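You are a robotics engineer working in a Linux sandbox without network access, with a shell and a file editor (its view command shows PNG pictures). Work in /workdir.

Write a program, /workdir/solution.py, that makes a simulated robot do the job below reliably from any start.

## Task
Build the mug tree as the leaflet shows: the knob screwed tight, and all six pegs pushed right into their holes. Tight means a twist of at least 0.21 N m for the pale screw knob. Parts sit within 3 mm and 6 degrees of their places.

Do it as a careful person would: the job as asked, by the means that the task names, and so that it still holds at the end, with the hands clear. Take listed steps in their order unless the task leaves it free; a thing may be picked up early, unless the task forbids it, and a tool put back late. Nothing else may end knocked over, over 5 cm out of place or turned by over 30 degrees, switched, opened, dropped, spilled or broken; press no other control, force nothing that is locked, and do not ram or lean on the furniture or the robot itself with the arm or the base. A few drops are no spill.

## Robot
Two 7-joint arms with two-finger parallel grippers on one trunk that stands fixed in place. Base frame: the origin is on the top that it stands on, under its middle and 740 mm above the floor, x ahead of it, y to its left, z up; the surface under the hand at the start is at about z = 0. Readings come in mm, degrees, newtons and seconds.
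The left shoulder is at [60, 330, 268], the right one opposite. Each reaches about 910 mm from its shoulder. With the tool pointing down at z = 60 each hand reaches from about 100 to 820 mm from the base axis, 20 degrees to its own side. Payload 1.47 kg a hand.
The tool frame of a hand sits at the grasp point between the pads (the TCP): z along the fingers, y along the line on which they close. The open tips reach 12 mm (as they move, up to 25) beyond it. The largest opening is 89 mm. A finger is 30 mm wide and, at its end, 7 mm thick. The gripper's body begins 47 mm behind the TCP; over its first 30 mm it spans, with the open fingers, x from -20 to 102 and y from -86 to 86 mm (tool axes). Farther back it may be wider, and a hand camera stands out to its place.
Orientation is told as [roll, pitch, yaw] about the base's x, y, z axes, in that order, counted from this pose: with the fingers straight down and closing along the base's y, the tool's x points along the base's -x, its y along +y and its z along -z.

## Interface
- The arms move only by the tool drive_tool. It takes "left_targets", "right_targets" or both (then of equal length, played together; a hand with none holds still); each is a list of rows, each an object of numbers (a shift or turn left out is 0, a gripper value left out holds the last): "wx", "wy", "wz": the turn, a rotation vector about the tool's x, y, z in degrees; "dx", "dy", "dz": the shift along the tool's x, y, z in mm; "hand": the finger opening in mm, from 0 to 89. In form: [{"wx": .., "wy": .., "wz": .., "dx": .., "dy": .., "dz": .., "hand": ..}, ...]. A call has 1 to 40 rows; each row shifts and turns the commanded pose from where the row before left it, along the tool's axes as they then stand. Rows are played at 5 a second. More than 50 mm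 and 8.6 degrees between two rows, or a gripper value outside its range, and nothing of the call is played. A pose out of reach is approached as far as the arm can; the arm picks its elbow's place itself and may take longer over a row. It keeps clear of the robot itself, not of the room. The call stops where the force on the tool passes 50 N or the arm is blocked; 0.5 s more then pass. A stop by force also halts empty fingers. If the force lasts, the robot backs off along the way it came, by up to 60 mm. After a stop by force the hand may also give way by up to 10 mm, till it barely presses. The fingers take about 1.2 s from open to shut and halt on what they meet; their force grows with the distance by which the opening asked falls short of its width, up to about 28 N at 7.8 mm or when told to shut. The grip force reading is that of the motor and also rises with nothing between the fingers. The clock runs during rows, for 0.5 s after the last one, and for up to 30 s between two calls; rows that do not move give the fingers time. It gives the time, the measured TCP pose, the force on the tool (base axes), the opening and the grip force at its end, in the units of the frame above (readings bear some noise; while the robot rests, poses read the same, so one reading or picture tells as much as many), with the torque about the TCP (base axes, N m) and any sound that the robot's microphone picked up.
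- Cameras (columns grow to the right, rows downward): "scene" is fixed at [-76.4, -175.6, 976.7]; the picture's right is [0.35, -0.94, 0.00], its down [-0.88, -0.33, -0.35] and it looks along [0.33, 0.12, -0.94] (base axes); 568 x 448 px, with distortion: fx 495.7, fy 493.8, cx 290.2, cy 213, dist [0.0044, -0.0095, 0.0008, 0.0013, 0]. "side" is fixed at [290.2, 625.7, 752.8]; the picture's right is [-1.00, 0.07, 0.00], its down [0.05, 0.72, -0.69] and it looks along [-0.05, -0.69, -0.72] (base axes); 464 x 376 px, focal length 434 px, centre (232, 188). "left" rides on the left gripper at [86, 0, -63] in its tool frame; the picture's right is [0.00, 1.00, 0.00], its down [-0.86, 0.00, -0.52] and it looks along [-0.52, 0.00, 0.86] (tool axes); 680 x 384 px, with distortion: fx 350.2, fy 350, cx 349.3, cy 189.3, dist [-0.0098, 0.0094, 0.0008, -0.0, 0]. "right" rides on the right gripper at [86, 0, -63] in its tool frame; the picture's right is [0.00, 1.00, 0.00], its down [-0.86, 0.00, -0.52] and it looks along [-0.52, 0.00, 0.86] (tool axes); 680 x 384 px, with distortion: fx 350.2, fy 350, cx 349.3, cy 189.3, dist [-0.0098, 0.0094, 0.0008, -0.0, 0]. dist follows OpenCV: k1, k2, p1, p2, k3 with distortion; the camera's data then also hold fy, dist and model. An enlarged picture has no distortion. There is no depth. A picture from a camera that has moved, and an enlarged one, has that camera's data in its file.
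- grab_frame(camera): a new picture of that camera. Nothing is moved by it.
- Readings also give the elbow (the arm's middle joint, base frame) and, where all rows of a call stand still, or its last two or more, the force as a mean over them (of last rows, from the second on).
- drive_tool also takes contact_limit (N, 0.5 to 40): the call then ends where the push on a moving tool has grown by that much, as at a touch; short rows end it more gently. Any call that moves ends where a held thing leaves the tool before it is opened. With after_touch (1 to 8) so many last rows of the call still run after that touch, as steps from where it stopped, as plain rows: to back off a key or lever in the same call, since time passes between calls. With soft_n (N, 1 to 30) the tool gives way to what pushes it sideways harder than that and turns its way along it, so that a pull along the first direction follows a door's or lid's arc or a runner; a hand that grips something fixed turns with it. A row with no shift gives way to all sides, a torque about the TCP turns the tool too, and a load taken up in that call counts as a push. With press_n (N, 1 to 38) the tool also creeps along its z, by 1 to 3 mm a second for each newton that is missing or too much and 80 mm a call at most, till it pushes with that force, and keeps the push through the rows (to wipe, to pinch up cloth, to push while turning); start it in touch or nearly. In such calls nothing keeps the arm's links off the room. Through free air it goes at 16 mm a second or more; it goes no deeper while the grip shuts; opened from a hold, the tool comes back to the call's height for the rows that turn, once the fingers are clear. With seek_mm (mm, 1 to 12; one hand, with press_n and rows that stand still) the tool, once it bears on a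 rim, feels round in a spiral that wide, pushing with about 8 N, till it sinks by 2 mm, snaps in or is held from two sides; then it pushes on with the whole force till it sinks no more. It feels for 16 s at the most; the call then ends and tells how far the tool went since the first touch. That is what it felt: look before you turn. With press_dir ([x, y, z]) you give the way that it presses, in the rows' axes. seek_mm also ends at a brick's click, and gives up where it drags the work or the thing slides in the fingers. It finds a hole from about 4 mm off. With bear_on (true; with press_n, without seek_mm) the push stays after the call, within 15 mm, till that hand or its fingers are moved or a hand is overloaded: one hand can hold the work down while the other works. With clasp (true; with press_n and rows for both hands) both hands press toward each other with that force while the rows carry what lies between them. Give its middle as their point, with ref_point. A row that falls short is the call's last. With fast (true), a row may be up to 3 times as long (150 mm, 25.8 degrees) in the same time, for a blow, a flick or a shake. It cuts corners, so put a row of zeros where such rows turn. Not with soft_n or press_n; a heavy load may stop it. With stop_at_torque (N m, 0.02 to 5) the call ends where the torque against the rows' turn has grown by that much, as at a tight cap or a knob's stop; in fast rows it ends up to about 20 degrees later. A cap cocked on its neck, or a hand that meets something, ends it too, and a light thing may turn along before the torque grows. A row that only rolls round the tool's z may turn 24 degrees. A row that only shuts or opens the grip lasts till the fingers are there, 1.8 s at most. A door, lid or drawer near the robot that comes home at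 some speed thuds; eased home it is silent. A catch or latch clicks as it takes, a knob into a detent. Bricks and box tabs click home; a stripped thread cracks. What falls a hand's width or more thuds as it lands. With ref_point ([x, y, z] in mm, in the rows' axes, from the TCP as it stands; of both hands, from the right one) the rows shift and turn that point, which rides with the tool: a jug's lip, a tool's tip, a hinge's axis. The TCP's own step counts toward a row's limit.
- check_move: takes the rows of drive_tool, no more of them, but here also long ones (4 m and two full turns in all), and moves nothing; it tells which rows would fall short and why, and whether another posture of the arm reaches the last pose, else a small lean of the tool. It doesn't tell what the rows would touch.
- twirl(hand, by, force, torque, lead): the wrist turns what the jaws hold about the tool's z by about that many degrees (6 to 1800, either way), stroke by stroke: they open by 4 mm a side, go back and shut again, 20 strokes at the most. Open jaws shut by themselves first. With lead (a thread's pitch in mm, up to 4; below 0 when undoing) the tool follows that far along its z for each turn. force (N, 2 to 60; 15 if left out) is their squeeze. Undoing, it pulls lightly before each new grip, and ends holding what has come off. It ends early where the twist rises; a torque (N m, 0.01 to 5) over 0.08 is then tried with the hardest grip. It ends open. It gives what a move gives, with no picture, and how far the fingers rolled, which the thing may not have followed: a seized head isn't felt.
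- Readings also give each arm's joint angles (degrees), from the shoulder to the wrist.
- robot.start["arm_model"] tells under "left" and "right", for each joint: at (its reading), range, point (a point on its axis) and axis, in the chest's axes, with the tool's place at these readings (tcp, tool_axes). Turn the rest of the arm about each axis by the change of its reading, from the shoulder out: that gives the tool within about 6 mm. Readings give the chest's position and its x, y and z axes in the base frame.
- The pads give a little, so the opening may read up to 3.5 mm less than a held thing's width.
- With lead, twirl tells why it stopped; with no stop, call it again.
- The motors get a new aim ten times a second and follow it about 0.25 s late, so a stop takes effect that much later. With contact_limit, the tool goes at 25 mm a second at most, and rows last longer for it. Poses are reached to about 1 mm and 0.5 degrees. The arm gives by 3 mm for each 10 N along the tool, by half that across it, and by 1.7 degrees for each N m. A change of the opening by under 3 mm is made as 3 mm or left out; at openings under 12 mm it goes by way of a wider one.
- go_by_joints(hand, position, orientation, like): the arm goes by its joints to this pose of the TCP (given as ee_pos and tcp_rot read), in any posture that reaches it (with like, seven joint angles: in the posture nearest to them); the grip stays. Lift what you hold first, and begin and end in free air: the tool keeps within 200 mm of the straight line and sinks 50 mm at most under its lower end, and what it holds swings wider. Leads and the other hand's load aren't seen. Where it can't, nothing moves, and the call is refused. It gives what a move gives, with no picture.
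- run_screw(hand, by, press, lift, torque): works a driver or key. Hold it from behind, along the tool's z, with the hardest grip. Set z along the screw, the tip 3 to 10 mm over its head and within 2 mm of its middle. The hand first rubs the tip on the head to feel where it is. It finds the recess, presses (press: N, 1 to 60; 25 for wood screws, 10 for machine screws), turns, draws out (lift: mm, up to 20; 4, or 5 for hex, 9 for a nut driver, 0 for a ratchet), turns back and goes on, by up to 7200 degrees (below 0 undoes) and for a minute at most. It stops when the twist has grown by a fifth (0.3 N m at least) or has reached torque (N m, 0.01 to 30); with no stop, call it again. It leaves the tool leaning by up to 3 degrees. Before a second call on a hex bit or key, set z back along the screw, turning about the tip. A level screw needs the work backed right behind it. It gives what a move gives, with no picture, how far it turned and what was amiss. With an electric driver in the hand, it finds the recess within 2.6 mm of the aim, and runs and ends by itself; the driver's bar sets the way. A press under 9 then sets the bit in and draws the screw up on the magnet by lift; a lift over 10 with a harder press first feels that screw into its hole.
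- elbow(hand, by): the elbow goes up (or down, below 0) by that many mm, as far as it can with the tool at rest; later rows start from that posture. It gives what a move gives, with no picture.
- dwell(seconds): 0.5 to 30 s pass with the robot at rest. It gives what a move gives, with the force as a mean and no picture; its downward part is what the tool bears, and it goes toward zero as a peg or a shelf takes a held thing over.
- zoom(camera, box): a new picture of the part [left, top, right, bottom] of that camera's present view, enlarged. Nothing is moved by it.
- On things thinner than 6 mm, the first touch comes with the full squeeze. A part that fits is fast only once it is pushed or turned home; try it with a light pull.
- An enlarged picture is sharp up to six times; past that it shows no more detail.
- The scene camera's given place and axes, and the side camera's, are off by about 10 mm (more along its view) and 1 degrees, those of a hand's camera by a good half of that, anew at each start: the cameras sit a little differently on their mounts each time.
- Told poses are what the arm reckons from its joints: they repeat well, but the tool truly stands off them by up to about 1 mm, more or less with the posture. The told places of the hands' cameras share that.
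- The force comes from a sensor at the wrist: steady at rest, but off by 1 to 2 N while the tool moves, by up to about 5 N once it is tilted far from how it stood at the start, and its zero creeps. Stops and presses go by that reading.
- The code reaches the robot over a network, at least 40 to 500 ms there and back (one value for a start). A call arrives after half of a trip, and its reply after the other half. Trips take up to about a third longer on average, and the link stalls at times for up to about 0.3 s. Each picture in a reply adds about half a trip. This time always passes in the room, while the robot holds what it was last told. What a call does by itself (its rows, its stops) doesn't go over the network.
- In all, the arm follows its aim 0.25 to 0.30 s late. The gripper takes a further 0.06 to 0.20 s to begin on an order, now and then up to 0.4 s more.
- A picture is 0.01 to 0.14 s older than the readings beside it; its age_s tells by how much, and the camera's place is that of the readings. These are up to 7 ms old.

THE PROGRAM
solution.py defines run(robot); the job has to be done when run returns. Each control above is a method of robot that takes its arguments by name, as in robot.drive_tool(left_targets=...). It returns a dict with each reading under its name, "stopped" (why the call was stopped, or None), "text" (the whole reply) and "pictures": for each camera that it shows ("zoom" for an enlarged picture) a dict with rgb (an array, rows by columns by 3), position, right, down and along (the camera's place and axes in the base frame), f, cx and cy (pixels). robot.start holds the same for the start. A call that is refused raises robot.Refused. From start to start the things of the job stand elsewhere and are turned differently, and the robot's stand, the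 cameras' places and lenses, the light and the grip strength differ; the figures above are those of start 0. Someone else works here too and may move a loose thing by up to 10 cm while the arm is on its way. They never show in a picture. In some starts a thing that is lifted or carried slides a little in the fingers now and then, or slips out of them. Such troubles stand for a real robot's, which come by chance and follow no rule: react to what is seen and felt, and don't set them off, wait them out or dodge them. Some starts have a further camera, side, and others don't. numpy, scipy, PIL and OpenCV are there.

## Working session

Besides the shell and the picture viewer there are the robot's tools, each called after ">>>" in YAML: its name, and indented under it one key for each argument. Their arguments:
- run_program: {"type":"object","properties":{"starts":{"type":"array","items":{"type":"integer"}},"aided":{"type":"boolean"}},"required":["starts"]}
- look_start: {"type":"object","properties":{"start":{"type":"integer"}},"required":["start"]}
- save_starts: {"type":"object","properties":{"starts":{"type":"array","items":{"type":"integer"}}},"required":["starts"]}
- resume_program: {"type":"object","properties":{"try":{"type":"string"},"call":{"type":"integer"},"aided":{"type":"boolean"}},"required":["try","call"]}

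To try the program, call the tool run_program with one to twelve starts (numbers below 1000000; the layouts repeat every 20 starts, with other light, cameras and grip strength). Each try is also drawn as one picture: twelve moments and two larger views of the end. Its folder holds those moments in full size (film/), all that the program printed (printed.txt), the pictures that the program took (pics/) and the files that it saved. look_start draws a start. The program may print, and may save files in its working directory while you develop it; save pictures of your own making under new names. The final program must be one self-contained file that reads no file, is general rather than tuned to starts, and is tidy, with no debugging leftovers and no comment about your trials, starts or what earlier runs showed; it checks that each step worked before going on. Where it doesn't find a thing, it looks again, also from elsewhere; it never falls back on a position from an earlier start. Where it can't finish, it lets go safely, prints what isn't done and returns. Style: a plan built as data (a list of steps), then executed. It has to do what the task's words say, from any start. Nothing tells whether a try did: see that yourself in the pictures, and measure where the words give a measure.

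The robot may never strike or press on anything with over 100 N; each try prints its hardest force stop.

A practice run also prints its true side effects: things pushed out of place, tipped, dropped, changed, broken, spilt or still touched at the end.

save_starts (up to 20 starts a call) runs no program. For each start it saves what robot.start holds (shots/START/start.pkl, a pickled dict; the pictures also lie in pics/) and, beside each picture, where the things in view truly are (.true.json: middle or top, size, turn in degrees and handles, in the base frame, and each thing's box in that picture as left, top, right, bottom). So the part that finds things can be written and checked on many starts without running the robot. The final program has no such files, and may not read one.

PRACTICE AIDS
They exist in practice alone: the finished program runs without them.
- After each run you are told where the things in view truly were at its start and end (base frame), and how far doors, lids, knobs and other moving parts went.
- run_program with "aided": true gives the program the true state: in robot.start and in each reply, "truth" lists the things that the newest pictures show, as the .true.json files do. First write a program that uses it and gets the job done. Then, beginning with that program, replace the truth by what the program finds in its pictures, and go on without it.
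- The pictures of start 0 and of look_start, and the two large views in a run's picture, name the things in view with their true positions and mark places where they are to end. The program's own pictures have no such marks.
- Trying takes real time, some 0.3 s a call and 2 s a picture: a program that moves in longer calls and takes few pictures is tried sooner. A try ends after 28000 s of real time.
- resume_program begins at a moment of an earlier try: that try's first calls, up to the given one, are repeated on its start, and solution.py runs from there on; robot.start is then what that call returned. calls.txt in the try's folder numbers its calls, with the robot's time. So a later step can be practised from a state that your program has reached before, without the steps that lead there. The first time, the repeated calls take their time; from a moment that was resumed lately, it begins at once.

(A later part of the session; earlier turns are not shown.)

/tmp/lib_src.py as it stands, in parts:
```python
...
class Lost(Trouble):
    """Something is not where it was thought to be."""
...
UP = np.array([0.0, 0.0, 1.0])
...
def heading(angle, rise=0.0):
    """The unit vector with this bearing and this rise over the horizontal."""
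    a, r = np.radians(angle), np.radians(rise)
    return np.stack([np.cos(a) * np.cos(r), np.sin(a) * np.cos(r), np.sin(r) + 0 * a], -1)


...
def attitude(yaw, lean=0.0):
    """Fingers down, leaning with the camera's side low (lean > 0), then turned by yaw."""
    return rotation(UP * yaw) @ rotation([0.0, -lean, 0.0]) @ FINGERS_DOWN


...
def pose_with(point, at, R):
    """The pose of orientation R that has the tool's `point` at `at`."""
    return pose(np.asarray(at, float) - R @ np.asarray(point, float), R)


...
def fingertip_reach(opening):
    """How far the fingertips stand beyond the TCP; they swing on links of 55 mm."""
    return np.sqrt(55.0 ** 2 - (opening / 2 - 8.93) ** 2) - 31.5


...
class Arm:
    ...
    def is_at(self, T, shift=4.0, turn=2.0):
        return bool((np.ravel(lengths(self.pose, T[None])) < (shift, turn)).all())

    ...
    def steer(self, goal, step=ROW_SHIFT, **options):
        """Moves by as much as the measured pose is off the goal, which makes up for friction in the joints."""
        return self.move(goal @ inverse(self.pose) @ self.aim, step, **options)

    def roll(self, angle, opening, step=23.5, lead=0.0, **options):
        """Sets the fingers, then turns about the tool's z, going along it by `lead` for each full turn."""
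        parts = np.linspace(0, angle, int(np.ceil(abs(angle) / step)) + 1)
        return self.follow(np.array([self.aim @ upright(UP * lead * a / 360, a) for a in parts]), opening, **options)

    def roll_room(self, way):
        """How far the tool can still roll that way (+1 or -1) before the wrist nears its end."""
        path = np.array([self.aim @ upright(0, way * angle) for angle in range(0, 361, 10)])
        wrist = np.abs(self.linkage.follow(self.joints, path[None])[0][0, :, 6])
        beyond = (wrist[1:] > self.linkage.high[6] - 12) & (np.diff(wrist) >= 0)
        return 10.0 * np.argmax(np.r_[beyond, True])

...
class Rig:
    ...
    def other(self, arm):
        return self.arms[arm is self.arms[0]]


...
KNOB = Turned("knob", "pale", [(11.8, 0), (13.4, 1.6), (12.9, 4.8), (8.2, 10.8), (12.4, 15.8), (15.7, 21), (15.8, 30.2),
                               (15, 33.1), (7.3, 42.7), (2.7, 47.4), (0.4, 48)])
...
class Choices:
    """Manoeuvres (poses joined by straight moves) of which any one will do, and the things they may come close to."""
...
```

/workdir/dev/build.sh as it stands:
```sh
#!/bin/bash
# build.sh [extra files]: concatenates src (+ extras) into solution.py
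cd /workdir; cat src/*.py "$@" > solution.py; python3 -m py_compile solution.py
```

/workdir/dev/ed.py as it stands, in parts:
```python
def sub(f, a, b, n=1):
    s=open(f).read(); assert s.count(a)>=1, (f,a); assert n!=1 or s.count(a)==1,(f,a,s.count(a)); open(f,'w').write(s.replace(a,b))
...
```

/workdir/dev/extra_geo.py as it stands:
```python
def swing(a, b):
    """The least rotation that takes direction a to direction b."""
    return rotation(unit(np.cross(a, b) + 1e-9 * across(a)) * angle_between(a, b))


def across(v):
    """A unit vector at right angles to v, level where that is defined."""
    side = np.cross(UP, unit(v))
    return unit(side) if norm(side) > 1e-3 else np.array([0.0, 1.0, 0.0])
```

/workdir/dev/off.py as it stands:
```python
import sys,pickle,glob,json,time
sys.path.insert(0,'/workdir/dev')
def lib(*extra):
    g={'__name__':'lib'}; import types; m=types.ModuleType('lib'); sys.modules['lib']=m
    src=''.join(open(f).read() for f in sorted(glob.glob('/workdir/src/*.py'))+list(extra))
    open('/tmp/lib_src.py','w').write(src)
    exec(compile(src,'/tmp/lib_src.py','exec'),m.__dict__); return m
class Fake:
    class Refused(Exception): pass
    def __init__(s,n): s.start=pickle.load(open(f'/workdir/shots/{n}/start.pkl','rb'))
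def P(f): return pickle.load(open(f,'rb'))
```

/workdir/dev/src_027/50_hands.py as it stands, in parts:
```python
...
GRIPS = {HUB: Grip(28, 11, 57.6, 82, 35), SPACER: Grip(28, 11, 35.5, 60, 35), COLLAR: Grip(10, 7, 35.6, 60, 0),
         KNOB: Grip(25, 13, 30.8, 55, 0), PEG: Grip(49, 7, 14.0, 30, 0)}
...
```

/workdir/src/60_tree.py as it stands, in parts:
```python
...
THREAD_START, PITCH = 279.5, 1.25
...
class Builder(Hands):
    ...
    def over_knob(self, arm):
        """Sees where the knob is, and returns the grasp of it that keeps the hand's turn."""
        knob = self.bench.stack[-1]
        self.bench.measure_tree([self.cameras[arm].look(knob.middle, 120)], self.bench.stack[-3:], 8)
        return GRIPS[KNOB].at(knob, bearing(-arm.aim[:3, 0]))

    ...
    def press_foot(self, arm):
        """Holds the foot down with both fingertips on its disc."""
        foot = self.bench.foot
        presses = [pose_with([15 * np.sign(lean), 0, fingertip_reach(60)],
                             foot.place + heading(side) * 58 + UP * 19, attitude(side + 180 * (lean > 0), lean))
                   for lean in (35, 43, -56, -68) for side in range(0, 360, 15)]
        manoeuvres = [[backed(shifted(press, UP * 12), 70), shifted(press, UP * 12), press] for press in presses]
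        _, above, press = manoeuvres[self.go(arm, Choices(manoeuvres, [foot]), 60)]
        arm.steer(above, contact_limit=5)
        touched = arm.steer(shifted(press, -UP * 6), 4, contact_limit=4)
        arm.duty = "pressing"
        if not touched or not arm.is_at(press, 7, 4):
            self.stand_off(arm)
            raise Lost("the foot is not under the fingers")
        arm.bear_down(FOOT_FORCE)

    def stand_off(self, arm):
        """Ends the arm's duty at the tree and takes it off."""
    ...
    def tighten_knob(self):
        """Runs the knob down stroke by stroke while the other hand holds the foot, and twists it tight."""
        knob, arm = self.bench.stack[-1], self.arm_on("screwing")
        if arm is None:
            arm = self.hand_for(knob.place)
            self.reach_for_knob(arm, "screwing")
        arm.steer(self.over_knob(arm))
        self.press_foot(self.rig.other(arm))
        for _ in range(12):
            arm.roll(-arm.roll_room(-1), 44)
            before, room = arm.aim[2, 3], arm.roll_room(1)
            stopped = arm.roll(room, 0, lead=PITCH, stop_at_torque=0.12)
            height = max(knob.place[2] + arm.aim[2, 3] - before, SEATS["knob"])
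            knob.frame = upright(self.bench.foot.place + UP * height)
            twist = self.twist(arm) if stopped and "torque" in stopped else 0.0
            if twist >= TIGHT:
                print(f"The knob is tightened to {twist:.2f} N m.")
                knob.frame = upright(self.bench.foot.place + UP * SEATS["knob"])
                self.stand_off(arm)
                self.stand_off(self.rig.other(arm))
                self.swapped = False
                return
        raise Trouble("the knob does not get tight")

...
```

```bash
cd /workdir && cat src/30_room.py && cat src/40_bench.py
```

```text
# ---------------------------------------------------------------- routes

TRUNK = [(0, 0, 54, 0, 115), (45, 0, 42, 70, 115), (-75, 0, 45, 70, 115), (-25, 0, 40, 100, 250),
         (-65, 0, 42, 250, 400), (-110, 0, 45, 400, 560), (-150, 0, 45, 560, 720)]
CRUISE_HEIGHTS = (0.0, 210.0, 330.0, 410.0)
NEEDED_GAP, AMPLE_GAP = 4.0, 28.0
SAG = 25.0  # how far a load may slide down unnoticed on its way


@dataclass
class Obstacles:
    """Upright cylinders (x, y, radius, bottom, top), balls, the leaflet's frame and the wall."""
    cylinders: list = field(default_factory=list)
    balls: list = field(default_factory=list)
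    leaflet: np.ndarray = None
    wall: tuple = None

    def gap(self, balls):
        """How far each of these balls is from the nearest obstacle."""
        x, y, z, radius = np.moveaxis(balls.astype(np.float32), -1, 0)
        gap = z + np.float32(NEEDED_GAP - 1)
        gap = np.where(gap - radius > NEEDED_GAP + 6, 3 * gap - 2 * (radius + NEEDED_GAP + 6), gap)
        for cx, cy, r, bottom, top in np.float32(self.cylinders):
            out, over = np.hypot(x - cx, y - cy) - r, np.maximum(z - top, bottom - z)
            gap = np.minimum(gap, np.hypot(np.maximum(out, 0), np.maximum(over, 0))
                             + np.minimum(np.maximum(out, over), 0))
        for cx, cy, cz, r in np.float32(self.balls):
            gap = np.minimum(gap, np.sqrt((x - cx) ** 2 + (y - cy) ** 2 + (z - cz) ** 2) - r)
        if self.leaflet is not None:
            depth, side, _ = np.moveaxis(apply(inverse(self.leaflet), balls[..., :3]), -1, 0)
            face = unit([-LEAFLET_HEIGHT, LEAFLET_RUN]) @ [depth.ravel(), z.ravel()]
            stand = np.max([face.reshape(z.shape), z - LEAFLET_HEIGHT, np.abs(side) - LEAFLET_WIDTH / 2], 0)
            gap = np.minimum(gap, stand - 4)
            if self.wall is None:  # then the wall may be right behind the leaflet
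                gap = np.minimum(gap, LEAFLET_DEPTH + 10 - depth)
        if self.wall is not None:
            gap = np.minimum(gap, self.wall[1] - 15 - balls[..., :3] @ self.wall[0])
        return gap - radius


def arc(start, goal, centre, long_way, count):
    """Poses that swing about the shoulder from start to goal, the tool turning one way round or the other."""
    s = np.arange(1, count + 1) / count
    a, b = start[:3, 3] - centre, goal[:3, 3] - centre
    radius = norm(a[:2]) + s * (norm(b[:2]) - norm(a[:2]))
    path = np.tile(np.eye(4), (count, 1, 1))
    path[:, :3, 3] = centre + radius[:, None] * heading(bearing(a) + s * wrap(bearing(b) - bearing(a)))
    path[:, 2, 3] = start[2, 3] + s * (goal[2, 3] - start[2, 3])
    quaternion = Rotation.from_matrix(goal[:3, :3] @ start[:3, :3].T).as_quat()
    twist = wrap(2 * np.degrees(np.arctan2(quaternion[2], quaternion[3])))
    rest = rotation_vector(rotation(-UP * twist) @ goal[:3, :3] @ start[:3, :3].T)
    twist -= 360 * np.sign(twist) * long_way
    path[:, :3, :3] = rotation(s[:, None] * UP * twist) @ rotation(s[:, None] * rest) @ start[:3, :3]
    return path


@dataclass
class Choices:
    """Manoeuvres (poses joined by straight moves) of which any one will do, and the things they may come close to."""
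    manoeuvres: list
    close_to: list = ()
    costs: list = None


@dataclass
class Route:
    """A way to the first pose of a manoeuvre, the room along it, and the posture in which the manoeuvre ends."""
    choice: int
    path: np.ndarray
    gaps: np.ndarray
    work: np.ndarray
    joints: np.ndarray
    cost: float


class Planner:
    """Tries manoeuvres in thought, for reach and for room."""

    def __init__(self, arm, bench, opening=None, load=None, start=None):
        self.arm, self.linkage, self.bench = arm, arm.linkage, bench
        self.start, self.joints = start or (arm.aim, arm.joints)
        self.bare = hand_balls(arm.opening if opening is None else opening)
        self.loaded = self.bare
        if load:
            self.loaded = np.r_[self.bare, load.balls(), load.moved(pose(-SAG * self.start[2, :3])).balls()]

    def gaps(self, balls, paths, postures, obstacles):
        """The room that is left to the arm and to these balls of its hand, at each pose of each path."""
        hand = np.einsum("nkij,sj->nksi", paths[..., :3, :3], balls[:, :3]) + paths[..., None, :3, 3]
        hand = np.concatenate([hand, np.broadcast_to(balls[:, 3:], hand.shape[:-1] + (1,))], -1)
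        links = self.linkage.balls(postures.reshape(-1, 7)).reshape(paths.shape[:2] + (-1, 4))
        moving = links[:, :, 1 if self.bench.foot else 4:]  # the upper arm cannot keep above an unseen table
        gap = obstacles.gap(np.concatenate([hand, moving], 2)).min(-1)
        base = Obstacles([(*self.linkage.shoulder[:2], 58.0, 0.0, 200.0)]).gap(hand).min(-1)
        apart = norm(hand[:, :, :6, None, :3] - links[:, :, None, :6, :3])
        own = (apart - hand[:, :, :6, None, 3] - links[:, :, None, :6, 3]).min((-1, -2))
        return np.minimum(np.minimum(gap, base), own + 8)

    def routes(self, choices, away=()):
        """Routes that work, the best first; if need be, as if some things were `away`."""
        obstacles, near = (self.bench.obstacles(self.arm, [*away, *more]) for more in ((), choices.close_to))
        ways, works, picks = [], [], []
        for choice, poses in enumerate(choices.manoeuvres):
            work = np.concatenate([poses[0][None]] + [line(a, b, 6) for a, b in zip(poses, poses[1:])])
            floor = -1.0
            for height in CRUISE_HEIGHTS:
                over = [shifted(T, UP * max(0.0, height - T[2, 3])) for T in (self.start, poses[0])]
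                if over[0][2, 3] + over[1][2, 3] < floor + 30:
                    continue
                floor = over[0][2, 3] + over[1][2, 3]
                for long_way in (False, True):
                    swing_round = arc(over[0], over[1], self.linkage.shoulder, long_way, 22)
                    if lengths(over[0], swing_round)[1].sum() < 325:
                        ways.append(np.concatenate([line(self.start, over[0], 6), swing_round,
                                                    line(over[1], poses[0], 7)]))
                        works.append(work)
                        picks.append(choice)
        if not ways:
            return []
        ways, works = np.array(ways), np.array(works)
        count = ways.shape[1]
        postures, short = self.linkage.follow(self.joints, np.concatenate([ways, works], 1))
        slack = self.linkage.slack(postures)
        jerk = np.abs(np.diff(postures, axis=1)).max((1, 2))
        least_slack = min(2.0, self.linkage.slack(self.joints) - 0.5)
        good = np.flatnonzero((short.max(1) < 2.5) & (slack[:, :count].min(1) > least_slack)
                              & (slack[:, count:].min(1) > 4) & (jerk < 32))
        if not len(good):
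            return []
        on_way = self.gaps(self.loaded, ways[good], postures[good, :count], obstacles)
        at_work = self.gaps(self.bare, works[good], postures[good, count:], near).min(1)
        here = self.gaps(self.loaded, self.start[None, None], self.joints[None, None], obstacles)[0, 0]
        found = []
        for k, gaps, work_gap in zip(good, on_way, at_work):
            shifts, turns = lengths(self.start, ways[k])
            run = np.cumsum(shifts + 2 * turns)
            wanted = np.minimum(min(here - 2, NEEDED_GAP) + run / 8, NEEDED_GAP + (run[-1] - run) / 8).clip(None, 20)
            if work_gap < NEEDED_GAP or (gaps < np.minimum(wanted, (wanted + NEEDED_GAP) / 2)).any():
                continue
            cost = np.maximum(shifts / ROW_SHIFT, turns / ROW_TURN).sum() / 5
            cost += 0.4 * max(0, AMPLE_GAP - work_gap) + 2 * max(0, (wanted - gaps).max())
            cost += 0.15 * max(0, 30 - slack[k, count:].min()) + 0.1 * max(0, jerk[k] - 15)
            cost += 0.03 * max(0, abs(postures[k, -1, 2]) - 45)
            cost += 0.3 * max(0, 40 - np.hypot(postures[k, 6:, 1], np.abs(postures[k, 6:, 2]) - 90).min())  # shoulder lock
            cost += 0 if choices.costs is None else choices.costs[picks[k]]
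            found.append(Route(picks[k], ways[k], gaps, works[k], postures[k, -1], float(cost)))
        return sorted(found, key=lambda route: route.cost)


# ---------------------------------------------------------------- what stands where

KIT = {HUB: 2, SPACER: 1, COLLAR: 1, KNOB: 1, PEG: 6}
UNSEEN_TABLE = (280.0, 0.0, 520.0, 0.0, 285.0)
TREE_OUTLINE, SHOULDER_RADIUS = [(70, 15), (94, 190), (94, 290)], 128.0  # radius and height of foot and peg heads
SWEEP = [(112, 345, 408), (72, 310, 450)]  # the room that a hand needs to turn the knob: radius, bottom, top


class Camera:
    """A hand's camera, with its true place on the hand and the tones in which it shows the table."""

    def __init__(self, arm):
        self.arm, self.rig = arm, arm.rig
        self.mount, self.table = pose(CAMERA_PLACE, CAMERA_AXES), None

    def look(self, point=None, size=None):
        """A new view; with a size, an enlarged one that shows so many mm round the point from top to bottom."""
        arm = self.arm
        frame, in_way = arm.pose @ self.mount, self.rig.other(arm).balls()
        if size is None:
            picture = self.rig.call("grab_frame", camera=arm.side)["pictures"][arm.side]
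        else:
            lens = self.rig.robot.start["pictures"][arm.side]
            whole, local = np.array(lens["rgb"].shape[1::-1]), apply(inverse(frame), point)
            half = whole / 2 * np.clip(size * lens["f"] / local[2] / whole[1], 1 / 6, 0.99)
            middle = np.clip(local[:2] / local[2] * lens["f"] + [lens["cx"], lens["cy"]], half, whole - half)
            box = np.r_[middle - half, middle + half].round().astype(int).tolist()
            picture = self.rig.call("zoom", camera=arm.side, box=box)["pictures"]["zoom"]
            in_way = in_way[norm(in_way[:, :3] - frame[:3, 3]) < norm(local)]
        return View(picture, frame, self.table, arm.pose, arm.opening, in_way)

    def calibrate(self, views):
        """Works out the camera's place and the table's tones from its first views, and puts those views right."""
        mount, agreement = camera_mount(views)
        if agreement < 0.4:
            raise Trouble(f"the {self.arm.side} camera does not show its fingers clearly")
        self.mount = mount
        for view in views:
            view.frame = view.tool @ mount
        self.table = table_tones(views)
        for view in views:
            view.table = self.table


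class Bench:
    """What is known about the things on the table."""

    def __init__(self, rig):
        self.rig = rig
        self.leaflet = self.wall = self.foot = self.rod = None
        self.stack, self.pegs, self.loose, self.bystanders = [], [], [], []
        self.sockets, self.misses = [], []
        self.overviews = self.start_views()
        self.place_scenery(self.overviews)

    @property
    def tree(self):
        return [self.foot, self.rod, *self.stack, *self.pegs] if self.foot else []

    @property
    def hubs(self):
        return [part for part in self.stack if part.shape is HUB]

    def move_tree(self, motion):
        for part in self.tree:
            part.frame = motion @ part.frame

    def obstacles(self, arm=None, without=()):
        """All that is in the way of this arm; without an arm, the robot's arms are left out."""
        found = Obstacles(TRUNK + [(x, y, 35, 0, BLOCK_TOP) for x, y, _ in self.sockets], [], self.leaflet, self.wall)
        if self.foot is None:
            found.cylinders.append(UNSEEN_TABLE)
        for thing in [*self.tree, *self.loose, *self.bystanders]:
            if thing not in without:
                found.cylinders += thing.cylinders() if thing.upright else []
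                found.balls += [] if thing.upright else list(thing.balls())
        if arm:
            other = self.rig.other(arm)
            found.balls += [*other.balls(), (*other.linkage.shoulder, 120)]
            if other.duty == "screwing":
                found.cylinders += [(*self.foot.place[:2], *tier) for tier in SWEEP]
        return found

    def start_views(self):
        """The pictures of the start that show enough of the table to tell its tones."""
        views = []
        for name, picture in self.rig.robot.start["pictures"].items():
            own = [(arm.pose, arm.opening) for arm in self.rig.arms if arm.side == name] or [(None, None)]
            arms = np.concatenate([arm.balls() for arm in self.rig.arms if arm.side != name])
            view = View(picture, told_frame(picture), None, *own[0], arms)
            view.table = table_tones([view])
            if view.table is not None:
                views.append(view)
        return views

    def place_scenery(self, views):
        """Finds the leaflet and the wall."""
        if self.leaflet is None:
            self.leaflet = find_leaflet(views)
        self.blank_out(views)
        self.wall = find_wall(views) or self.wall

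    def blank_out(self, views):
        """Leaves the leaflet's pictures of the parts, and the parts that are already in place, out of these views."""
        hulls = [apply(part.frame, part.shape.rings().reshape(-1, 3)) for part in self.stack + self.pegs]
        hulls += [] if self.leaflet is None else [apply(self.leaflet, LEAFLET_FACE)]
        for view, hull in itertools.product(views, hulls):
            view.paint(view.clear, hull, 0.0)

    def wanted(self):
        """How many of each shape should be loose on the table."""
        used = [*self.stack, *self.pegs, *[arm.load for arm in self.rig.arms if arm.load]]
        return {shape: count - sum(part.shape is shape for part in used) for shape, count in KIT.items()}

    def missing(self):
        return [shape for shape, count in self.wanted().items() if sum(t.shape is shape for t in self.loose) < count]

    def places(self, step):
        """Where a loose thing might rest: not in anything solid, nor where two close looks have shown nothing."""
        places = grid(*WORK_AREA, step)
        solid = Obstacles(TRUNK + [(*arm.linkage.shoulder[:2], 55, 0, 99) for arm in self.rig.arms], wall=self.wall)
        solid.cylinders += [(*a[:2], 12, 0, 99) for a, b in itertools.combinations(self.misses, 2) if norm(a - b) < 12]
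        solid.cylinders += [tier for thing in [self.foot, *self.bystanders] for tier in thing.cylinders()]
        return places[solid.gap(np.c_[places + UP * 10, np.zeros(len(places))]) > 4]

    def take_stock(self, views, may_lie):
        """Finds everything anew in views from above. What none of them shows is taken to be where it was."""
        if self.foot is None:
            self.place_scenery(self.overviews + views)
        self.place_foot(views)
        self.blank_out(views)
        self.bystanders = find_mallet(views, self.places(8)) or self.bystanders
        unseen = [thing for thing in self.loose if not any(view.shows(thing.middle) for view in views)]
        wanted = {shape: count - sum(t.shape is shape for t in unseen) for shape, count in self.wanted().items()}
        self.loose = unseen + find_parts(views, {s: n for s, n in wanted.items() if n > 0}, self.places(4), may_lie)
        for thing in self.loose:
            if thing.shape is HUB and thing.upright:
                thing.frame = hole_yaw(views, thing)[0].frame
        standing_pegs = [thing.place for thing in self.loose if socket(thing)]
        self.sockets = standing_pegs + [old for old in self.sockets if all(norm(old - new) > 8 for new in standing_pegs)]

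    def place_foot(self, views):
        foot = find_foot(views)
        if foot and self.foot:
            self.move_tree(pose(foot.place - self.foot.place))
        elif foot:
            self.foot, self.rod = foot, Thing(ROD, foot.frame)
        elif self.foot is None:
            raise Lost("the foot is not to be seen")

    def around(self, thing):
        return [other for other in [*self.loose, *self.tree] if other is not thing and norm(other.place - thing.place) < 200]

    def confirm(self, view, thing, reach):
        """Measures a loose thing in a close view. Returns the motion from where it was thought to be."""
        found, agreement = settle([view], thing, reach, self.around(thing))
        if conviction(view, found, agreement) < 1:
            self.misses.append(thing.middle)
            raise Lost(f"the {thing.shape.name} is not where it was")
        motion, thing.frame = found.frame @ inverse(thing.frame), found.frame
        return motion

    def inspect(self, view, thing):
        """As confirm, for the first close view, which also tells how the thing rests and where a hub's holes are."""
        def rated(trial):
            trial, agreement = settle([view], trial, 9, self.around(thing))
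            holes = hole_yaw([view], trial)[1] if trial.shape is HUB and agreement > 0.5 else 0
            return agreement + holes, agreement, trial

        rating, agreement, rival = max(map(rated, restings(thing)), key=lambda item: item[0])
        likelier = rating > rated(thing)[0] + 0.07 and conviction(view, rival, agreement) > 1.1
        if likelier and angle_between(rival.axis, thing.axis) > 10:
            thing.frame = rival.frame
            raise Misjudged(f"the {thing.shape.name} rests otherwise than it seemed")
        motion = self.confirm(view, thing, 9)
        if thing.shape is HUB and thing.axis[2] > 0.9:
            seen, darkness = hole_yaw([view], thing)
            if darkness > 0.3:
                error, thing.frame = wrap(seen.yaw - thing.yaw, 120), seen.frame
                if abs(error) > 12 and self.hubs:
                    raise Misjudged("the hub's holes lie otherwise than it seemed")
        return motion

    def measure_tree(self, views, parts, reach, hiding=()):
        """Moves the tree to where these views show these parts of it."""
        others = [part for part in self.tree if part not in parts]
        found = fit(views, parts, (reach, reach, 1, 0, 0, 0), None, [*others, *hiding], reach, holes=False)
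        if found.agreement < 0.4 or found.count < 20:
            raise Lost("the tree is not where it was")
        self.move_tree(pose(found.motion[:3, 3] * [1, 1, 0]))

    def measure_turn(self, view):
        """Turns the tree to where a view from above shows its pegs, if it does. It may have lagged far behind."""
        def rating(turn):
            motion = turned(rotation(UP * turn), self.foot.place)
            edges = visible_edges(view, [peg.moved(motion) for peg in self.pegs], self.stack)
            return np.sum(view.find_edges(edges, 1.5)[1] - 0.6) - 0.2 * abs(turn) if len(edges.points) > 30 else 0.0

        best, turn = max((rating(turn), turn) for turn in range(-24, 85, 3))
        if best > 4:
            self.move_tree(turned(rotation(UP * turn), self.foot.place))

    def roomier(self):
        """The least shift, within the 5 cm that a thing may be out of place, that lets the whole tree turn freely."""
        obstacles = self.obstacles(without=self.tree)
        obstacles.cylinders += [(*arm.linkage.shoulder[:2], SHOULDER_RADIUS, 200, 340) for arm in self.rig.arms]
        around = heading(np.arange(0, 360, 10.0))
        outline = np.concatenate([self.foot.place + around * radius + UP * z for radius, z in TREE_OUTLINE])
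        shifts = np.concatenate([around[::2] * distance for distance in (0, 20, 32, 44)])
        room = obstacles.gap(np.pad(shifts[:, None] + outline, ((0, 0), (0, 0), (0, 1)))).min(1)
        return shifts[np.argmax(np.minimum(room, 15) - 0.3 * norm(shifts))]

    def measure_hub(self, view, hub, shift, turn, hiding=()):
        """A hub on the rod as a view from its side shows it; it may be off by about this shift and this turn.

        Returns None if none of its holes shows.
        """
        others = [*[part for part in self.tree if part not in (hub, self.rod)], *hiding]
        found = fit([view], [hub], (shift, shift, 2, 0, 0, 0), None, others, shift, holes=False)
        if found.agreement < 0.4:
            raise Lost("a hub is not where it should be")
        return measure_holes(view, hub.moved(found.motion), turn, others)

    def measure_seated_peg(self, view, peg):
        """How far a peg stands out of the place that it should have in its hole; None if it is not there."""
        found = fit([view], [peg], (1, 1, 5, 2, 2, 0), peg.frame, self.tree, 9, holes=False)
        seen = peg.moved(found.motion)
        return (seen.place - peg.place) @ peg.axis if conviction(view, seen, found.agreement) > 0.9 else None

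    def free_spots(self, near, count=5):
        """Places of bare table in both arms' reach that have room round them, the nearest first."""
        places = grid((170, -220), (470, 260), 20)
        room = self.obstacles().gap(np.c_[places + UP * 30, np.zeros(len(places))])
        costs = norm(places - near) / 3 + np.abs(places[:, 1]) / 3 + 3 * np.maximum(110 - room, 0)
        spots = []
        for k in np.argsort(costs):
            if room[k] > 48 and len(spots) < count and all(norm(places[k] - spot) > 70 for spot in spots):
                spots.append(places[k])
        return spots
```

```bash
cd /workdir && grep -h "measure_tree" runs/0[12]*/log.txt | sed -E 's/.*fit#[0-9]+ ([a-z_>]+) .* ag([0-9.]+) n([0-9]+).*/\2 \1 \3/' | sort -n | awk '{print}' | head -30; grep -h "measure_tree" runs/0[12]*/log.txt | wc -l; sed -n 1,75p src/50_hands.py
```

```text
0.22 thread>sight_rod>measure_tree 231
0.22 thread>sight_rod>measure_tree 232
0.22 thread>sight_rod>measure_tree 233
0.23 thread>sight_rod>measure_tree 232
0.23 thread>sight_rod>measure_tree 232
0.24 thread>sight_rod>measure_tree 232
0.24 thread>sight_rod>measure_tree 232
0.24 thread>sight_rod>measure_tree 233
0.24 thread>sight_rod>measure_tree 233
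0.25 thread>sight_rod>measure_tree 232
0.27 thread>sight_rod>measure_tree 232
0.43 reach_for_knob>over_knob>measure_tree 261
0.44 reach_for_knob>over_knob>measure_tree 253
0.69 tighten_knob>over_knob>measure_tree 260
0.72 thread>sight_rod>measure_tree 209
0.77 tighten_knob>over_knob>measure_tree 252
0.78 tighten_knob>over_knob>measure_tree 251
0.79 reach_for_knob>over_knob>measure_tree 266
0.79 reach_for_knob>over_knob>measure_tree 268
0.79 reach_for_knob>over_knob>measure_tree 268
0.79 thread>sight_rod>measure_tree 228
0.79 tighten_knob>over_knob>measure_tree 253
0.79 tighten_knob>over_knob>measure_tree 275
0.80 tighten_knob>over_knob>measure_tree 259
0.80 tighten_knob>over_knob>measure_tree 275
0.81 thread>sight_rod>measure_tree 220
0.82 reach_for_knob>over_knob>measure_tree 252
0.82 tighten_knob>over_knob>measure_tree 259
0.83 tighten_knob>over_knob>measure_tree 252
0.84 stack>sight_rod>measure_tree 294
612


# ---------------------------------------------------------------- going, looking, taking

HOVER, USUAL_COST = 95.0, 7.0
RAISING_LEANS = [25, 15, -58, -66]  # at which a thing that lies can be taken so as to stand it up
CRAMPED_LEANS = [0, 20, -20, -40]
STATIONS = [(400, 230, 165, 20.0), (310, 130, 90, 55.0), (310, 350, 90, WIDE_OPEN)]  # x, y, yaw, opening; left arm
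STATION_HEIGHT = 410.0
PARKING_PLACES = [(x, y, STATION_HEIGHT) for x, y in ((320, 430), (300, 360), (220, 520), (140, 570))]


@dataclass
class Grip:
    """How a part is taken: where on its axis, how far the fingertips go past that point, and at what lean."""
    height: float
    depth: float
    width: float
    opening: float
    lean: float

    @property
    def least_opening(self):
        return self.width + 9

    def at(self, thing, yaw, lean=None):
        """The tool's pose. Close to the table, it grips nearer to the fingers' low corner and less deep."""
        lean = self.lean if lean is None else lean
        point = apply(thing.frame, UP * self.height)
        room = (point[2] if thing.upright else thing.shape.radius) - 2.5
        sin, cos = abs(np.sin(np.radians(lean))), np.cos(np.radians(lean))
        aside = np.clip(15 - (room - 6 * cos) / (sin + 1e-6), 0, 11) if lean else 0.0
        depth = min(self.depth, (room - (15 - aside) * sin) / cos)
        return pose_with([aside * np.sign(lean), 0, fingertip_reach(self.width) - depth], point, attitude(yaw, lean))


GRIPS = {HUB: Grip(28, 11, 57.6, 82, 35), SPACER: Grip(28, 11, 35.5, 60, 35), COLLAR: Grip(10, 7, 35.6, 60, 0),
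         KNOB: Grip(25, 13, 30.8, 55, 0), PEG: Grip(49, 7, 14.0, 30, 0)}


def grip_on(thing, grasp):
    grip, length = GRIPS[thing.shape], thing.shape.height
    return replace(grip, width=length, opening=length + 20) if thing.moved(inverse(grasp)).held_by_ends else grip


def leaning(*leans):
    """A style of grasping, which gives the tool's poses for a thing: the usual grip, at these leans."""
    def grasps(thing):
        yaws = np.arange(0, 360, 15) if thing.upright else bearing(thing.axis) + np.array([0, 180])
        return [GRIPS[thing.shape].at(thing, yaw, lean) for lean in leans for yaw in yaws]

    return grasps


def by_ends(thing):
    """Grasps of a thing that lies with its side against something: deep or, as far as its ends are flat, shallow."""
    length, depths = thing.shape.height, (5, 5 - 0.7 * thing.shape.profile[-1, 0])
    styles = itertools.product((90, 270), CRAMPED_LEANS, (0, -10, 10), depths) if length < WIDE_OPEN - 20 else ()
    return [pose_with([aside, 0, fingertip_reach(length) - depth], thing.middle, attitude(bearing(thing.axis) + turn, lean))
            for turn, lean, aside, depth in styles]


def askew(thing):
    """Grasps across a thing that lies with little room: shallow, off its middle, and rolled about its axis."""
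    reach, yaw = fingertip_reach(GRIPS[thing.shape].width) - 4, bearing(thing.axis)
    styles = itertools.product((0, 180), CRAMPED_LEANS, (0, -12, 12), (0, -20, 20, -40, 40))
    return [pose_with([aside, 0, reach], thing.middle, rotation(thing.axis * roll) @ attitude(yaw + turn, lean))
            for turn, lean, aside, roll in styles]


def picking(grasp):
    return [backed(grasp, HOVER), grasp, shifted(grasp, UP * 90)]


def setting_down(load, rest):
```

```bash
cd /workdir && python3 - <<'EOF'
import sys
sys.path.insert(0,'dev')
from ed import *
f='src/60_tree.py'
sub(f,'''        """Holds the foot down with both fingertips on its disc."""
        foot = self.bench.foot
        presses = [pose_with([15 * np.sign(lean), 0, fingertip_reach(60)],
                             foot.place + heading(side) * 58 + UP * 19, attitude(side + 180 * (lean > 0), lean))
''','''        """Holds the foot down with both fingertips on its disc, well inside the sloping rim."""
        foot, opening = self.bench.foot, 40
        presses = [pose_with([15 * np.sign(lean), 0, fingertip_reach(opening)],
                             foot.place + heading(side) * 49 + UP * 21, attitude(side + 180 * (lean > 0), lean))
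''')
sub(f,"Choices(manoeuvres, [foot]), 60)]","Choices(manoeuvres, [foot]), opening)]")
sub(f,'''        arm.steer(self.over_knob(arm))
        self.press_foot(self.rig.other(arm))
        for _ in range(12):
            arm.roll(-arm.roll_room(-1), 44)
            before, room = arm.aim[2, 3], arm.roll_room(1)
            stopped = arm.roll(room, 0, lead=PITCH, stop_at_torque=0.12)
''','''        helper = self.rig.other(arm)
        arm.steer(self.over_knob(arm))
        self.press_foot(helper)
        for _ in range(12):
            arm.roll(-arm.roll_room(-1), 44)
            if not helper.is_at(helper.aim, 5, 4):
                raise Lost("the foot slides from under the fingers")
            before, room = arm.aim[2, 3], arm.roll_room(1)
            stopped = arm.roll(room, 0, lead=PITCH, stop_at_torque=0.12)
            if arm.opening < GRIPS[KNOB].width - 4:
                raise Lost("the knob is not in the fingers")
''')
sub(f,'''                self.stand_off(arm)
                self.stand_off(self.rig.other(arm))
                self.swapped = False''','''                self.stand_off(arm)
                self.stand_off(helper)
                self.swapped = False''')
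sub('src/40_bench.py',"if found.agreement < 0.4 or found.count < 20:","if found.agreement < 0.52 or found.count < 20:")
EOF
sed -n 75,313p src/50_hands.py; cat dev/fall.sh
```

```text
def setting_down(load, rest):
    """The tool's pose that puts a load in this frame, or as little above it as keeps the fingers off the table."""
    T = rest @ inverse(load.facing_camera().frame)
    corners = apply(T, [(x, 0, fingertip_reach(GRIPS[load.shape].width)) for x in (-15, 15)])
    return shifted(T, UP * np.clip(3 - corners[:, 2].min(), 0, 12))


def withdrawn(T):
    """Where a hand goes once it has let go: straight up if it points down, else mostly outward."""
    outward = -T[:3, 2] * [1, 1, 0]
    return shifted(T, UP * 90 if norm(outward) < 0.3 else unit(outward) * 105 + UP * 25)


class Hands:
    """What the two arms can do with loose things."""

    def __init__(self, robot):
        self.rig = Rig(robot)
        self.bench = Bench(self.rig)
        self.cameras = {arm: Camera(arm) for arm in self.rig.arms}

    @property
    def free_arms(self):
        return [arm for arm in self.rig.arms if arm.duty in (None, "parked") and not arm.load]

    def carrier(self, shape):
        return next((arm for arm in self.rig.arms if arm.load and arm.load.shape is shape), None)

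    def travel(self, arm, choices, opening=None):
        """Takes the arm to the first pose of the best manoeuvre. Returns that one's index, or None if none works."""
        for route in Planner(arm, self.bench, opening, arm.load).routes(choices)[:8]:
            if arm.can_follow(np.concatenate([route.path, route.work])):
                arm.duty = None
                steps = np.clip(np.minimum(route.gaps, np.roll(route.gaps, -1)), 20, ROW_SHIFT)
                stopped = arm.follow(resample(arm.aim, route.path, steps), opening)
                if stopped:
                    raise Lost(f"the {arm.side} arm was stopped on its way")
                if not arm.is_at(route.path[-1], 8, 4):
                    raise Trouble(f"the {arm.side} arm fell short")
                return route.choice
        return None

    def go(self, arm, choices, opening=None):
        """As travel, but with the other arm out of the way, and by way of its own parking place if need be."""
        self.park(self.rig.other(arm))
        choice = self.travel(arm, choices, opening)
        if choice is None and arm.duty is None:
            self.park(arm)
            choice = self.travel(arm, choices, opening)
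        if choice is None:
            raise NoWay(f"the {arm.side} arm finds no way")
        return choice

    def park(self, arm):
        """Takes an arm that has no duty up and out to its own side, well away from the tree."""
        if arm.duty is None:
            side = np.sign(arm.linkage.shoulder[1])
            places = np.repeat(PARKING_PLACES, 5, 0) * [1, side, 1]
            poses = [[pose(place, attitude(side * (45 * (k % 5) - 270)))] * 2 for k, place in enumerate(places)]
            tree = self.bench.foot.place if self.bench.foot else np.zeros(3)
            costs = np.repeat([0, 3, 3, 4], 5) + np.maximum(300 - norm((places - tree)[:, :2]), 0) / 15
            choices = Choices(poses, costs=costs)
            if self.travel(arm, choices) is None and self.detour(arm, choices) is None:
                return
            arm.duty = "parked"
            arm.straighten()

    def detour(self, arm, choices):
        """As travel, but first a little way up or inward, the fingers as they point or turned plumb."""
        place, inward = arm.aim[:3, 3], unit((arm.linkage.shoulder - arm.aim[:3, 3]) * [1, 1, 0])
        steps = [[pose(place + UP * rise + inward * nearer, R)] * 2 for rise in (0, 100, 200) for nearer in (0, 120)
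                 for R in (arm.aim[:3, :3], attitude(bearing(arm.aim[:3, 1]) - 90))]
        routes = Planner(arm, self.bench, load=arm.load).routes(Choices(steps))
        for step, route in {route.choice: route for route in routes}.items():
            if (Planner(arm, self.bench, None, arm.load, (route.work[-1], route.joints)).routes(choices)
                    and self.travel(arm, Choices([steps[step]])) is not None):
                return self.travel(arm, choices)
        return None

    def views_from_above(self, arm, shift):
        """Views of the arm's half of the table, each at another opening of the fingers."""
        side, views = np.sign(arm.linkage.shoulder[1]), []
        changes = np.array(list(itertools.product((0, -50), (0, 50), (0, -20, 20))))
        for x, y, yaw, opening in STATIONS:
            poses = [[pose([x + dx + shift[0], side * (y + dy + shift[1]), STATION_HEIGHT],
                           attitude(side * (yaw + turn + shift[2]), -15))] * 2 for dx, dy, turn in changes]
            self.park(self.rig.other(arm))
            if self.travel(arm, Choices(poses, costs=np.abs(changes) @ [0.1, 0.1, 0.2]), opening) is not None:
                views.append(self.cameras[arm].look())
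        if views and self.cameras[arm].table is None:
            self.cameras[arm].calibrate(views)
        return views

    def survey(self, may_lie=tuple(KIT)):
        """Looks the table over with each free hand, from further places for as long as a part is missing."""
        views = []
        for shift in ((0, 0, 0), (70, 60, -40), (-70, -20, 40)):
            for arm in self.free_arms:
                views += self.views_from_above(arm, shift)
            if views:
                self.bench.take_stock(views, may_lie)
            if not self.bench.missing():
                return
            may_lie = tuple(KIT)
        self.bench.misses.clear()

    def grasp_options(self, things, arms, style, onward):
        """Yields arm, thing and grasp wherever one of the choices `onward(arm, load)` can follow, the best first."""
        for arm in arms:
            self.park(self.rig.other(arm))
        queue = []
        for thing, arm in itertools.product(things, arms):
            grasps = style(thing)
            choices = Choices([picking(grasp) for grasp in grasps], [thing])
            routes = Planner(arm, self.bench, grip_on(thing, grasps[0]).least_opening).routes(choices) if grasps else []
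            queue += [(route.cost + USUAL_COST, arm, thing, grasps[choice], route)
                      for choice, route in {route.choice: route for route in routes[::-1]}.items()]
        while queue:
            queue.sort(key=lambda option: -option[0])
            _, arm, thing, grasp, route = queue.pop()
            if route is None:
                yield arm, thing, grasp
                continue
            load = thing.moved(inverse(grasp))
            planner = Planner(arm, self.bench, grip_on(thing, grasp).width, load, (route.work[-1], route.joints))
            for best in planner.routes(onward(arm, load), [thing])[:1]:
                queue.append((route.cost + best.cost, arm, thing, grasp, None))

    def take_any(self, *what):
        """Takes a thing by the first of the grasp options that the robot can do. Returns the arm, or None."""
        for arm, thing, grasp in itertools.islice(self.grasp_options(*what), 12):
            with contextlib.suppress(NoWay):
                self.take(arm, thing, grasp)
                return arm
        return None

    def take(self, arm, thing, grasp):
        """Looks at the thing from near, takes it and lifts it."""
        grip, camera, choices = grip_on(thing, grasp), self.cameras[arm], Choices([picking(grasp)], [thing])
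        opening = grip.opening if Planner(arm, self.bench, grip.opening).routes(choices) else grip.least_opening
        self.go(arm, choices, opening)
        grasp = self.bench.inspect(camera.look(), thing) @ grasp
        arm.steer(backed(grasp, 62))
        blocked = arm.steer(backed(grasp, 10), contact_limit=5) or arm.steer(grasp, 5, contact_limit=5)
        try:
            if blocked and not arm.is_at(grasp):
                raise Lost(f"something is in the way to the {thing.shape.name}")
            self.bench.confirm(camera.look(), thing, 4)
            if abs(arm.set_fingers(0) - grip.width) > 4:
                raise Lost(f"the fingers did not close on the {thing.shape.name}")
        except Lost:
            arm.release(opening)
            arm.move(backed(arm.aim, HOVER))
            raise
        load = thing.moved(inverse(arm.pose))
        arm.load = load.moved(pose([0, -load.middle[1], 0]))
        self.bench.loose.remove(thing)
        arm.move(shifted(arm.aim, UP * 30), 10)
        arm.move(shifted(arm.aim, UP * 60))

    def fetch(self, shape, arms, onward):
        """Returns the arm that holds a part of this shape, ready for the choices `onward(arm, load)`."""
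        for _ in range(5):
            if self.carrier(shape):
                return self.carrier(shape)
            things = sorted((thing for thing in self.bench.loose if thing.shape is shape),
                            key=lambda thing: norm(thing.place - self.bench.foot.place))
            if not things:
                raise Lost(f"no {shape.name} is to be seen")
            standing_up = [thing for thing in things if thing.upright and not thing.upside_down]
            if (self.take_any(standing_up, arms, leaning(GRIPS[shape].lean), onward)
                    or shape is PEG and self.take_any(things, arms, leaning(0, 20, 38, -12, -42, -55), onward)):
                return self.carrier(shape)
            if not any(self.bring_within_reach(thing) for thing in things):
                raise NoWay(f"the {shape.name} is out of reach")
        raise Trouble(f"the {shape.name} cannot be taken as it must be")

    def bring_within_reach(self, thing):
        """Stands a thing on a free spot in front of the robot, or lays it ready for that. Returns whether it could."""
        if thing.upside_down:
            return self.relocate(thing, self.beds(thing), leaning(*RAISING_LEANS))
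        if thing.upright:
            return self.relocate(thing, self.stands(thing), leaning(0, 25, -25, -50))
        return (self.relocate(thing, self.stands(thing), leaning(*RAISING_LEANS))
                or self.relocate(thing, self.beds(thing), leaning(0, 20, -20), by_ends, askew))

    def stands(self, thing):
        """Frames, each with its cost, in which a thing could stand near where it is."""
        return [(upright(spot, yaw), 0.7 * rank) for rank, spot in enumerate(self.bench.free_spots(thing.middle))
                for yaw in range(0, 360, 30)]

    def beds(self, thing):
        """Frames, each with its cost, in which a thing could lie and be taken so as to stand it up."""
        beds = [Thing(thing.shape, shifted(lying(thing.shape, yaw), spot))
                for spot in self.bench.free_spots(thing.middle) for yaw in range(0, 360, 30)]
        grip, costs = GRIPS[thing.shape], {}
        pickings = [picking(grip.at(bed, bearing(bed.axis) + 180 * (lean > 0), lean))
                    for lean in RAISING_LEANS for bed in beds]
        routes = [route for arm in self.free_arms
                  for route in Planner(arm, self.bench, grip.opening).routes(Choices(pickings), [thing])]
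        for route in routes:
            bed = beds[route.choice % len(beds)]
            costs[bed] = min(route.cost, costs.get(bed, np.inf))
        return [(bed.frame, cost) for bed, cost in costs.items()]

    @staticmethod
    def settings(load, rests):
        """Ways to set a load down in any of these frames."""
        ends = [setting_down(load, frame) for frame, _ in rests]
        return Choices([[shifted(end, UP * 50), end, backed(end, 70)] for end in ends], costs=[cost for _, cost in rests])

    def relocate(self, thing, rests, *styles):
        """Takes a thing in the first style that works and sets it down in one of these frames. Returns whether it could."""
        for style in styles:
            arm = self.take_any([thing], self.free_arms, style, lambda _, load: self.settings(load, rests))
            if arm:
                self.set_down(arm, rests)
                return True
        return False

    def set_down(self, arm, rests):
        rest = Thing(arm.load.shape, rests[self.go(arm, self.settings(arm.load, rests))][0])
        with contextlib.suppress(Misheld):
            self.measure_load(arm)
        end = setting_down(arm.load, rest.frame)
        arm.steer(shifted(end, UP * 15), contact_limit=6)
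        arm.steer(shifted(end, -UP * 3), 4, contact_limit=3)
        self.bench.loose.append(rest.moved(pose((arm.carried.middle - rest.middle) * [1, 1, 0])))
        arm.release(GRIPS[rest.shape].opening)
        arm.move(backed(arm.aim, 70))

    def measure_load(self, arm, size=None):
        """Sees how the load sits in the fingers, enlarged to `size` round its lower end if given. Returns the view."""
        view = self.cameras[arm].look(apply(arm.carried.frame, UP * 18), size)
        load, agreement = measure_held(view.in_tool_frame(), arm.load)
        if agreement < 0.45:
            raise Misheld(f"the {load.shape.name} is not in the fingers as it was")
        arm.load = load
        return view
#!/bin/bash
# run the fake on many layouts, 2 at a time
cd /workdir; rm -f /tmp/fa_*.txt; echo "$@" | tr ' ' '\n' | xargs -P2 -I{} sh -c 'timeout 280 python3 dev/fake.py {} > /tmp/fa_{}.txt 2>&1'; for n in "$@"; do uniq -c /tmp/fa_$n.txt | sed 's/^ *1 //; s/Not done: \([^;]*\);.*/NOT DONE from \1/' | grep -v "is built" | cut -c1-200; done
```

```bash
cd /workdir && dev/build.sh && time dev/fall.sh 0 1 2 3 4 5 6 7
```

```text
== layout 0 
     12 knob tight: the foot is not under the fingers
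NOT DONE from knob tight
   [32, 72, 109, 158, 194, 297, 854, 863] calls 488 pics 129 gap (5.5, 'right ball19 [ 132. -109.    7.] table t=174') j3 85 err 0 rolls [] cpu 121
== layout 1 
     12 knob tight: the foot is not under the fingers
NOT DONE from knob tight
   [32, 70, 111, 149, 184, 223, 762, 772] calls 448 pics 121 gap (5.4, 'left ball17 [304. 108.   7.] table t=163') j3 64 err 0 rolls [] cpu 86
== layout 2 
     12 knob tight: the foot is not under the fingers
NOT DONE from knob tight
   [30, 68, 106, 144, 179, 220, 781, 790] calls 455 pics 121 gap (5.5, 'left ball10 [449.  57.   7.] table t=158') j3 56 err 0 rolls [] cpu 100
== layout 3 
     12 knob tight: the foot is not under the fingers
NOT DONE from knob tight
   [30, 69, 107, 157, 191, 233, 790, 798] calls 454 pics 123 gap (5.5, 'left ball19 [183.  61.   7.] table t=170') j3 88 err 0 rolls [] cpu 99
== layout 4 
     12 knob tight: the foot is not under the fingers
NOT DONE from knob tight
   [30, 68, 106, 141, 173, 245, 809, 820] calls 472 pics 124 gap (5.5, 'left ball8 [308. 235.   7.] table t=153') j3 60 err 0 rolls [] cpu 115
== layout 5 
     12 knob tight: the foot is not under the fingers
NOT DONE from knob tight
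   [32, 72, 110, 146, 207, 279, 838, 847] calls 492 pics 127 gap (5.5, 'left ball8 [190. 213.   7.] table t=186') j3 80 err 0 rolls [] cpu 133
== layout 6 
     12 knob tight: the foot is not under the fingers
NOT DONE from knob tight
   [28, 68, 105, 158, 193, 268, 824, 833] calls 472 pics 126 gap (5.5, 'right ball17 [ 484. -211.    7.] table t=172') j3 123 err 0 rolls [] cpu 102
== layout 7 
     12 knob tight: the foot is not under the fingers
NOT DONE from knob tight
   [32, 72, 111, 159, 192, 235, 849, 860] calls 475 pics 123 gap (-3.6, 'left ball39 [629. 273. 316.] leaf t=80') j3 111 err 0 rolls [] cpu 120
real	7m56.841s
user	14m24.820s
sys	0m4.800s
```

```bash
cd /workdir && grep -n "pressing\|foot" dev/fake.py | head -20
```

```text
25:            elif 'foot' in nm: s.foot=Thing(FOOT,upright(c)); s.rod=Thing(ROD,upright(c))
32:        s.wall=Bench(Rig(s)).wall; s.tree=[s.foot,s.rod]; s.clock=0; s.calls=0; s.pics=0; s.low=(99,''); s.screwed=0; s.j3=0
63:            if norm((p-s.foot.place)[:2])<20 and p[2]>90:
64:                if norm((p-s.foot.place)[:2])>2.5: return p[2]<281
68:        if a['o']>55 and norm((c-s.foot.place)[:2])<70 and c[2]<19: return True
80:                elif p[2]>90 and norm((p-s.foot.place)[:2])<20:
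82:                    if t.shape is not KNOB: t.frame=upright(s.foot.place+UP*max([98]+[u.place[2]+u.shape.height for u in s.tree[2:]]),t.yaw)
119:                    s.screwed+=turn; f.frame=upright(s.foot.place+UP*max(270,279-s.screwed/360*1.25)); a['tq']=np.clip((s.screwed-2500)/60,0,.29)
122:                    for u in s.tree: u.frame=turned(rotation(-UP*turn*.9),s.foot.place.copy())@u.frame
123:            elif f: f.frame=turned(rotation(-UP*turn),s.foot.place.copy())@f.frame
151:        o=s.arm['left' if side=='right' else 'right']; return o['o']>55 and norm(o['T'][:3,3]-s.foot.place)<100
183:            rings=apply(t.frame,Turned('','',prof).rings(48)); items.append((norm(t.middle-v.eye)-(60 if sh is ROD or (sh is PEG and t.place[2]>100 and (v.eye-s.foot.place)@(t.axis*[1,1,0])>0) else 0)+200*(sh is FOOT),t,rings))
```

```bash
cd /workdir && sed -n 66,69p dev/fake.py && sed -i "68s/a\['o'\]>55/a['o']>38/; 68s/c\[2\]<19/c[2]<21/; 151s/o\['o'\]>55/o['o']>38/" dev/fake.py && time dev/fall.sh 0 7 14 11 8 5
```

```text
            return apply(F,t.shape.rings().reshape(-1,3))[:,2].min()<0
        tip=apply(T,[0,0,fingertip_reach(a['o'])]); c=min((apply(T,[x,0,fingertip_reach(a["o"])]) for x in (-15,15)),key=lambda p:p[2])
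        if a['o']>55 and norm((c-s.foot.place)[:2])<70 and c[2]<19: return True
        for u in s.tree:
== layout 0 
The knob is tightened to 0.29 N m.
   [32, 72, 109, 158, 194, 297, 398, 455, 509, 563, 611, 666, 719, 730] calls 447 pics 95 gap (5.5, 'right ball19 [ 132. -109.    7.] table t=174') j3 88 err 0.2 rolls [90, 88, 45, 88, 90, 89] cpu 115
== layout 7 
The knob is tightened to 0.29 N m.
lower peg 1: the right arm finds no way
   [32, 72, 111, 159, 192, 235, 334, 392, 448, 503, 543, 595, 652, 664] calls 399 pics 87 gap (-3.6, 'left ball39 [629. 273. 316.] leaf t=80') j3 124 err 0.1 rolls [90, 90, 70, 70, 70, 70] cpu 87
== layout 14 
The knob is tightened to 0.29 N m.
   [28, 67, 106, 142, 176, 273, 372, 428, 482, 537, 585, 639, 695, 710] calls 434 pics 93 gap (4.6, 'right ball14 [ 154. -109.  110.] cyl t=512') j3 80 err 0.1 rolls [90, 90, 70, 70, 89, 89] cpu 93
== layout 11 
The knob is tightened to 0.29 N m.
   [30, 69, 108, 146, 245, 286, 388, 437, 487, 541, 595, 649, 699, 708] calls 430 pics 93 gap (5.5, 'right ball17 [283. 200.   7.] table t=225') j3 91 err 0.2 rolls [90, 90, 90, 89, 70, 70] cpu 102
== layout 8 
   SHORT left [ 96.5 -18.4 -29.5 158.   31.3  -8.6 -39.1] [[4.9]]
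The knob is tightened to 0.29 N m.
   [30, 69, 108, 145, 178, 251, 352, 404, 453, 507, 544, 598, 643, 653] calls 403 pics 88 gap (4.6, 'right ball14 [ 309. -208.  110.] cyl t=482') j3 128 err 0.2 rolls [88, 90, 90, 89, 89, 90] cpu 99
== layout 5 
The knob is tightened to 0.29 N m.
   [32, 72, 110, 146, 207, 279, 379, 427, 476, 526, 576, 631, 684, 693] calls 433 pics 93 gap (5.5, 'left ball8 [190. 213.   7.] table t=186') j3 80 err 0.1 rolls [89, 89, 88, 90, 90, 70] cpu 127
real	5m46.040s
user	10m16.445s
sys	0m2.238s
```

```bash
cd /workdir && cat runs/027_start207/printed.txt; grep -n -i "stop" runs/027_start207/calls.txt | cut -c1-220 | head; sed -n 1,3p runs/027_start207/calls.txt | cut -c1-200; ls runs/027_start207 runs/027_start207/film; grep -n "leaf" dev/fake.py | cut -c1-260
```

```text
upper hub onto the rod, its holes between the lower ones: something is in the way to the hub
The knob is tightened to 0.40 N m.
lower peg 1: the right arm finds no way
The mug tree is built.
1 0.7 s check_move
2 5.3 s drive_tool
3 5.9 s check_move
runs/027_start207:
calls.txt
film
film.png
pics
printed.txt
solution.py

runs/027_start207/film:
00_0s.png
01_35s.png
02_77s.png
03_127s.png
04_177s.png
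05_257s.png
06_321s.png
07_441s.png
08_612s.png
09_759s.png
10_891s.png
11_1038s.png
20:        s.things=[]; s.leaflet=upright([495,590,0],2); s.block=None
23:            if 'leaflet' in nm: s.leaflet=upright(c,t['yaw']+90)@pose([-96.5,0,0])
153:        o=Obstacles(TRUNK+[(*p[:2],30,0,28) for p in s.sockets if block],[],s.leaflet,s.wall)
165:            q=s.balls(a)[g.argmin()][None]; parts=dict(cyl=Obstacles(o.cylinders),balls=Obstacles(balls=o.balls),leaf=Obstacles(leaflet=o.leaflet,wall=(UP*0,999)),wall=Obstacles(wall=o.wall),table=Obstacles())
176:        poly(apply(s.leaflet,LEAFLET_FACE),(205,212,215))
```

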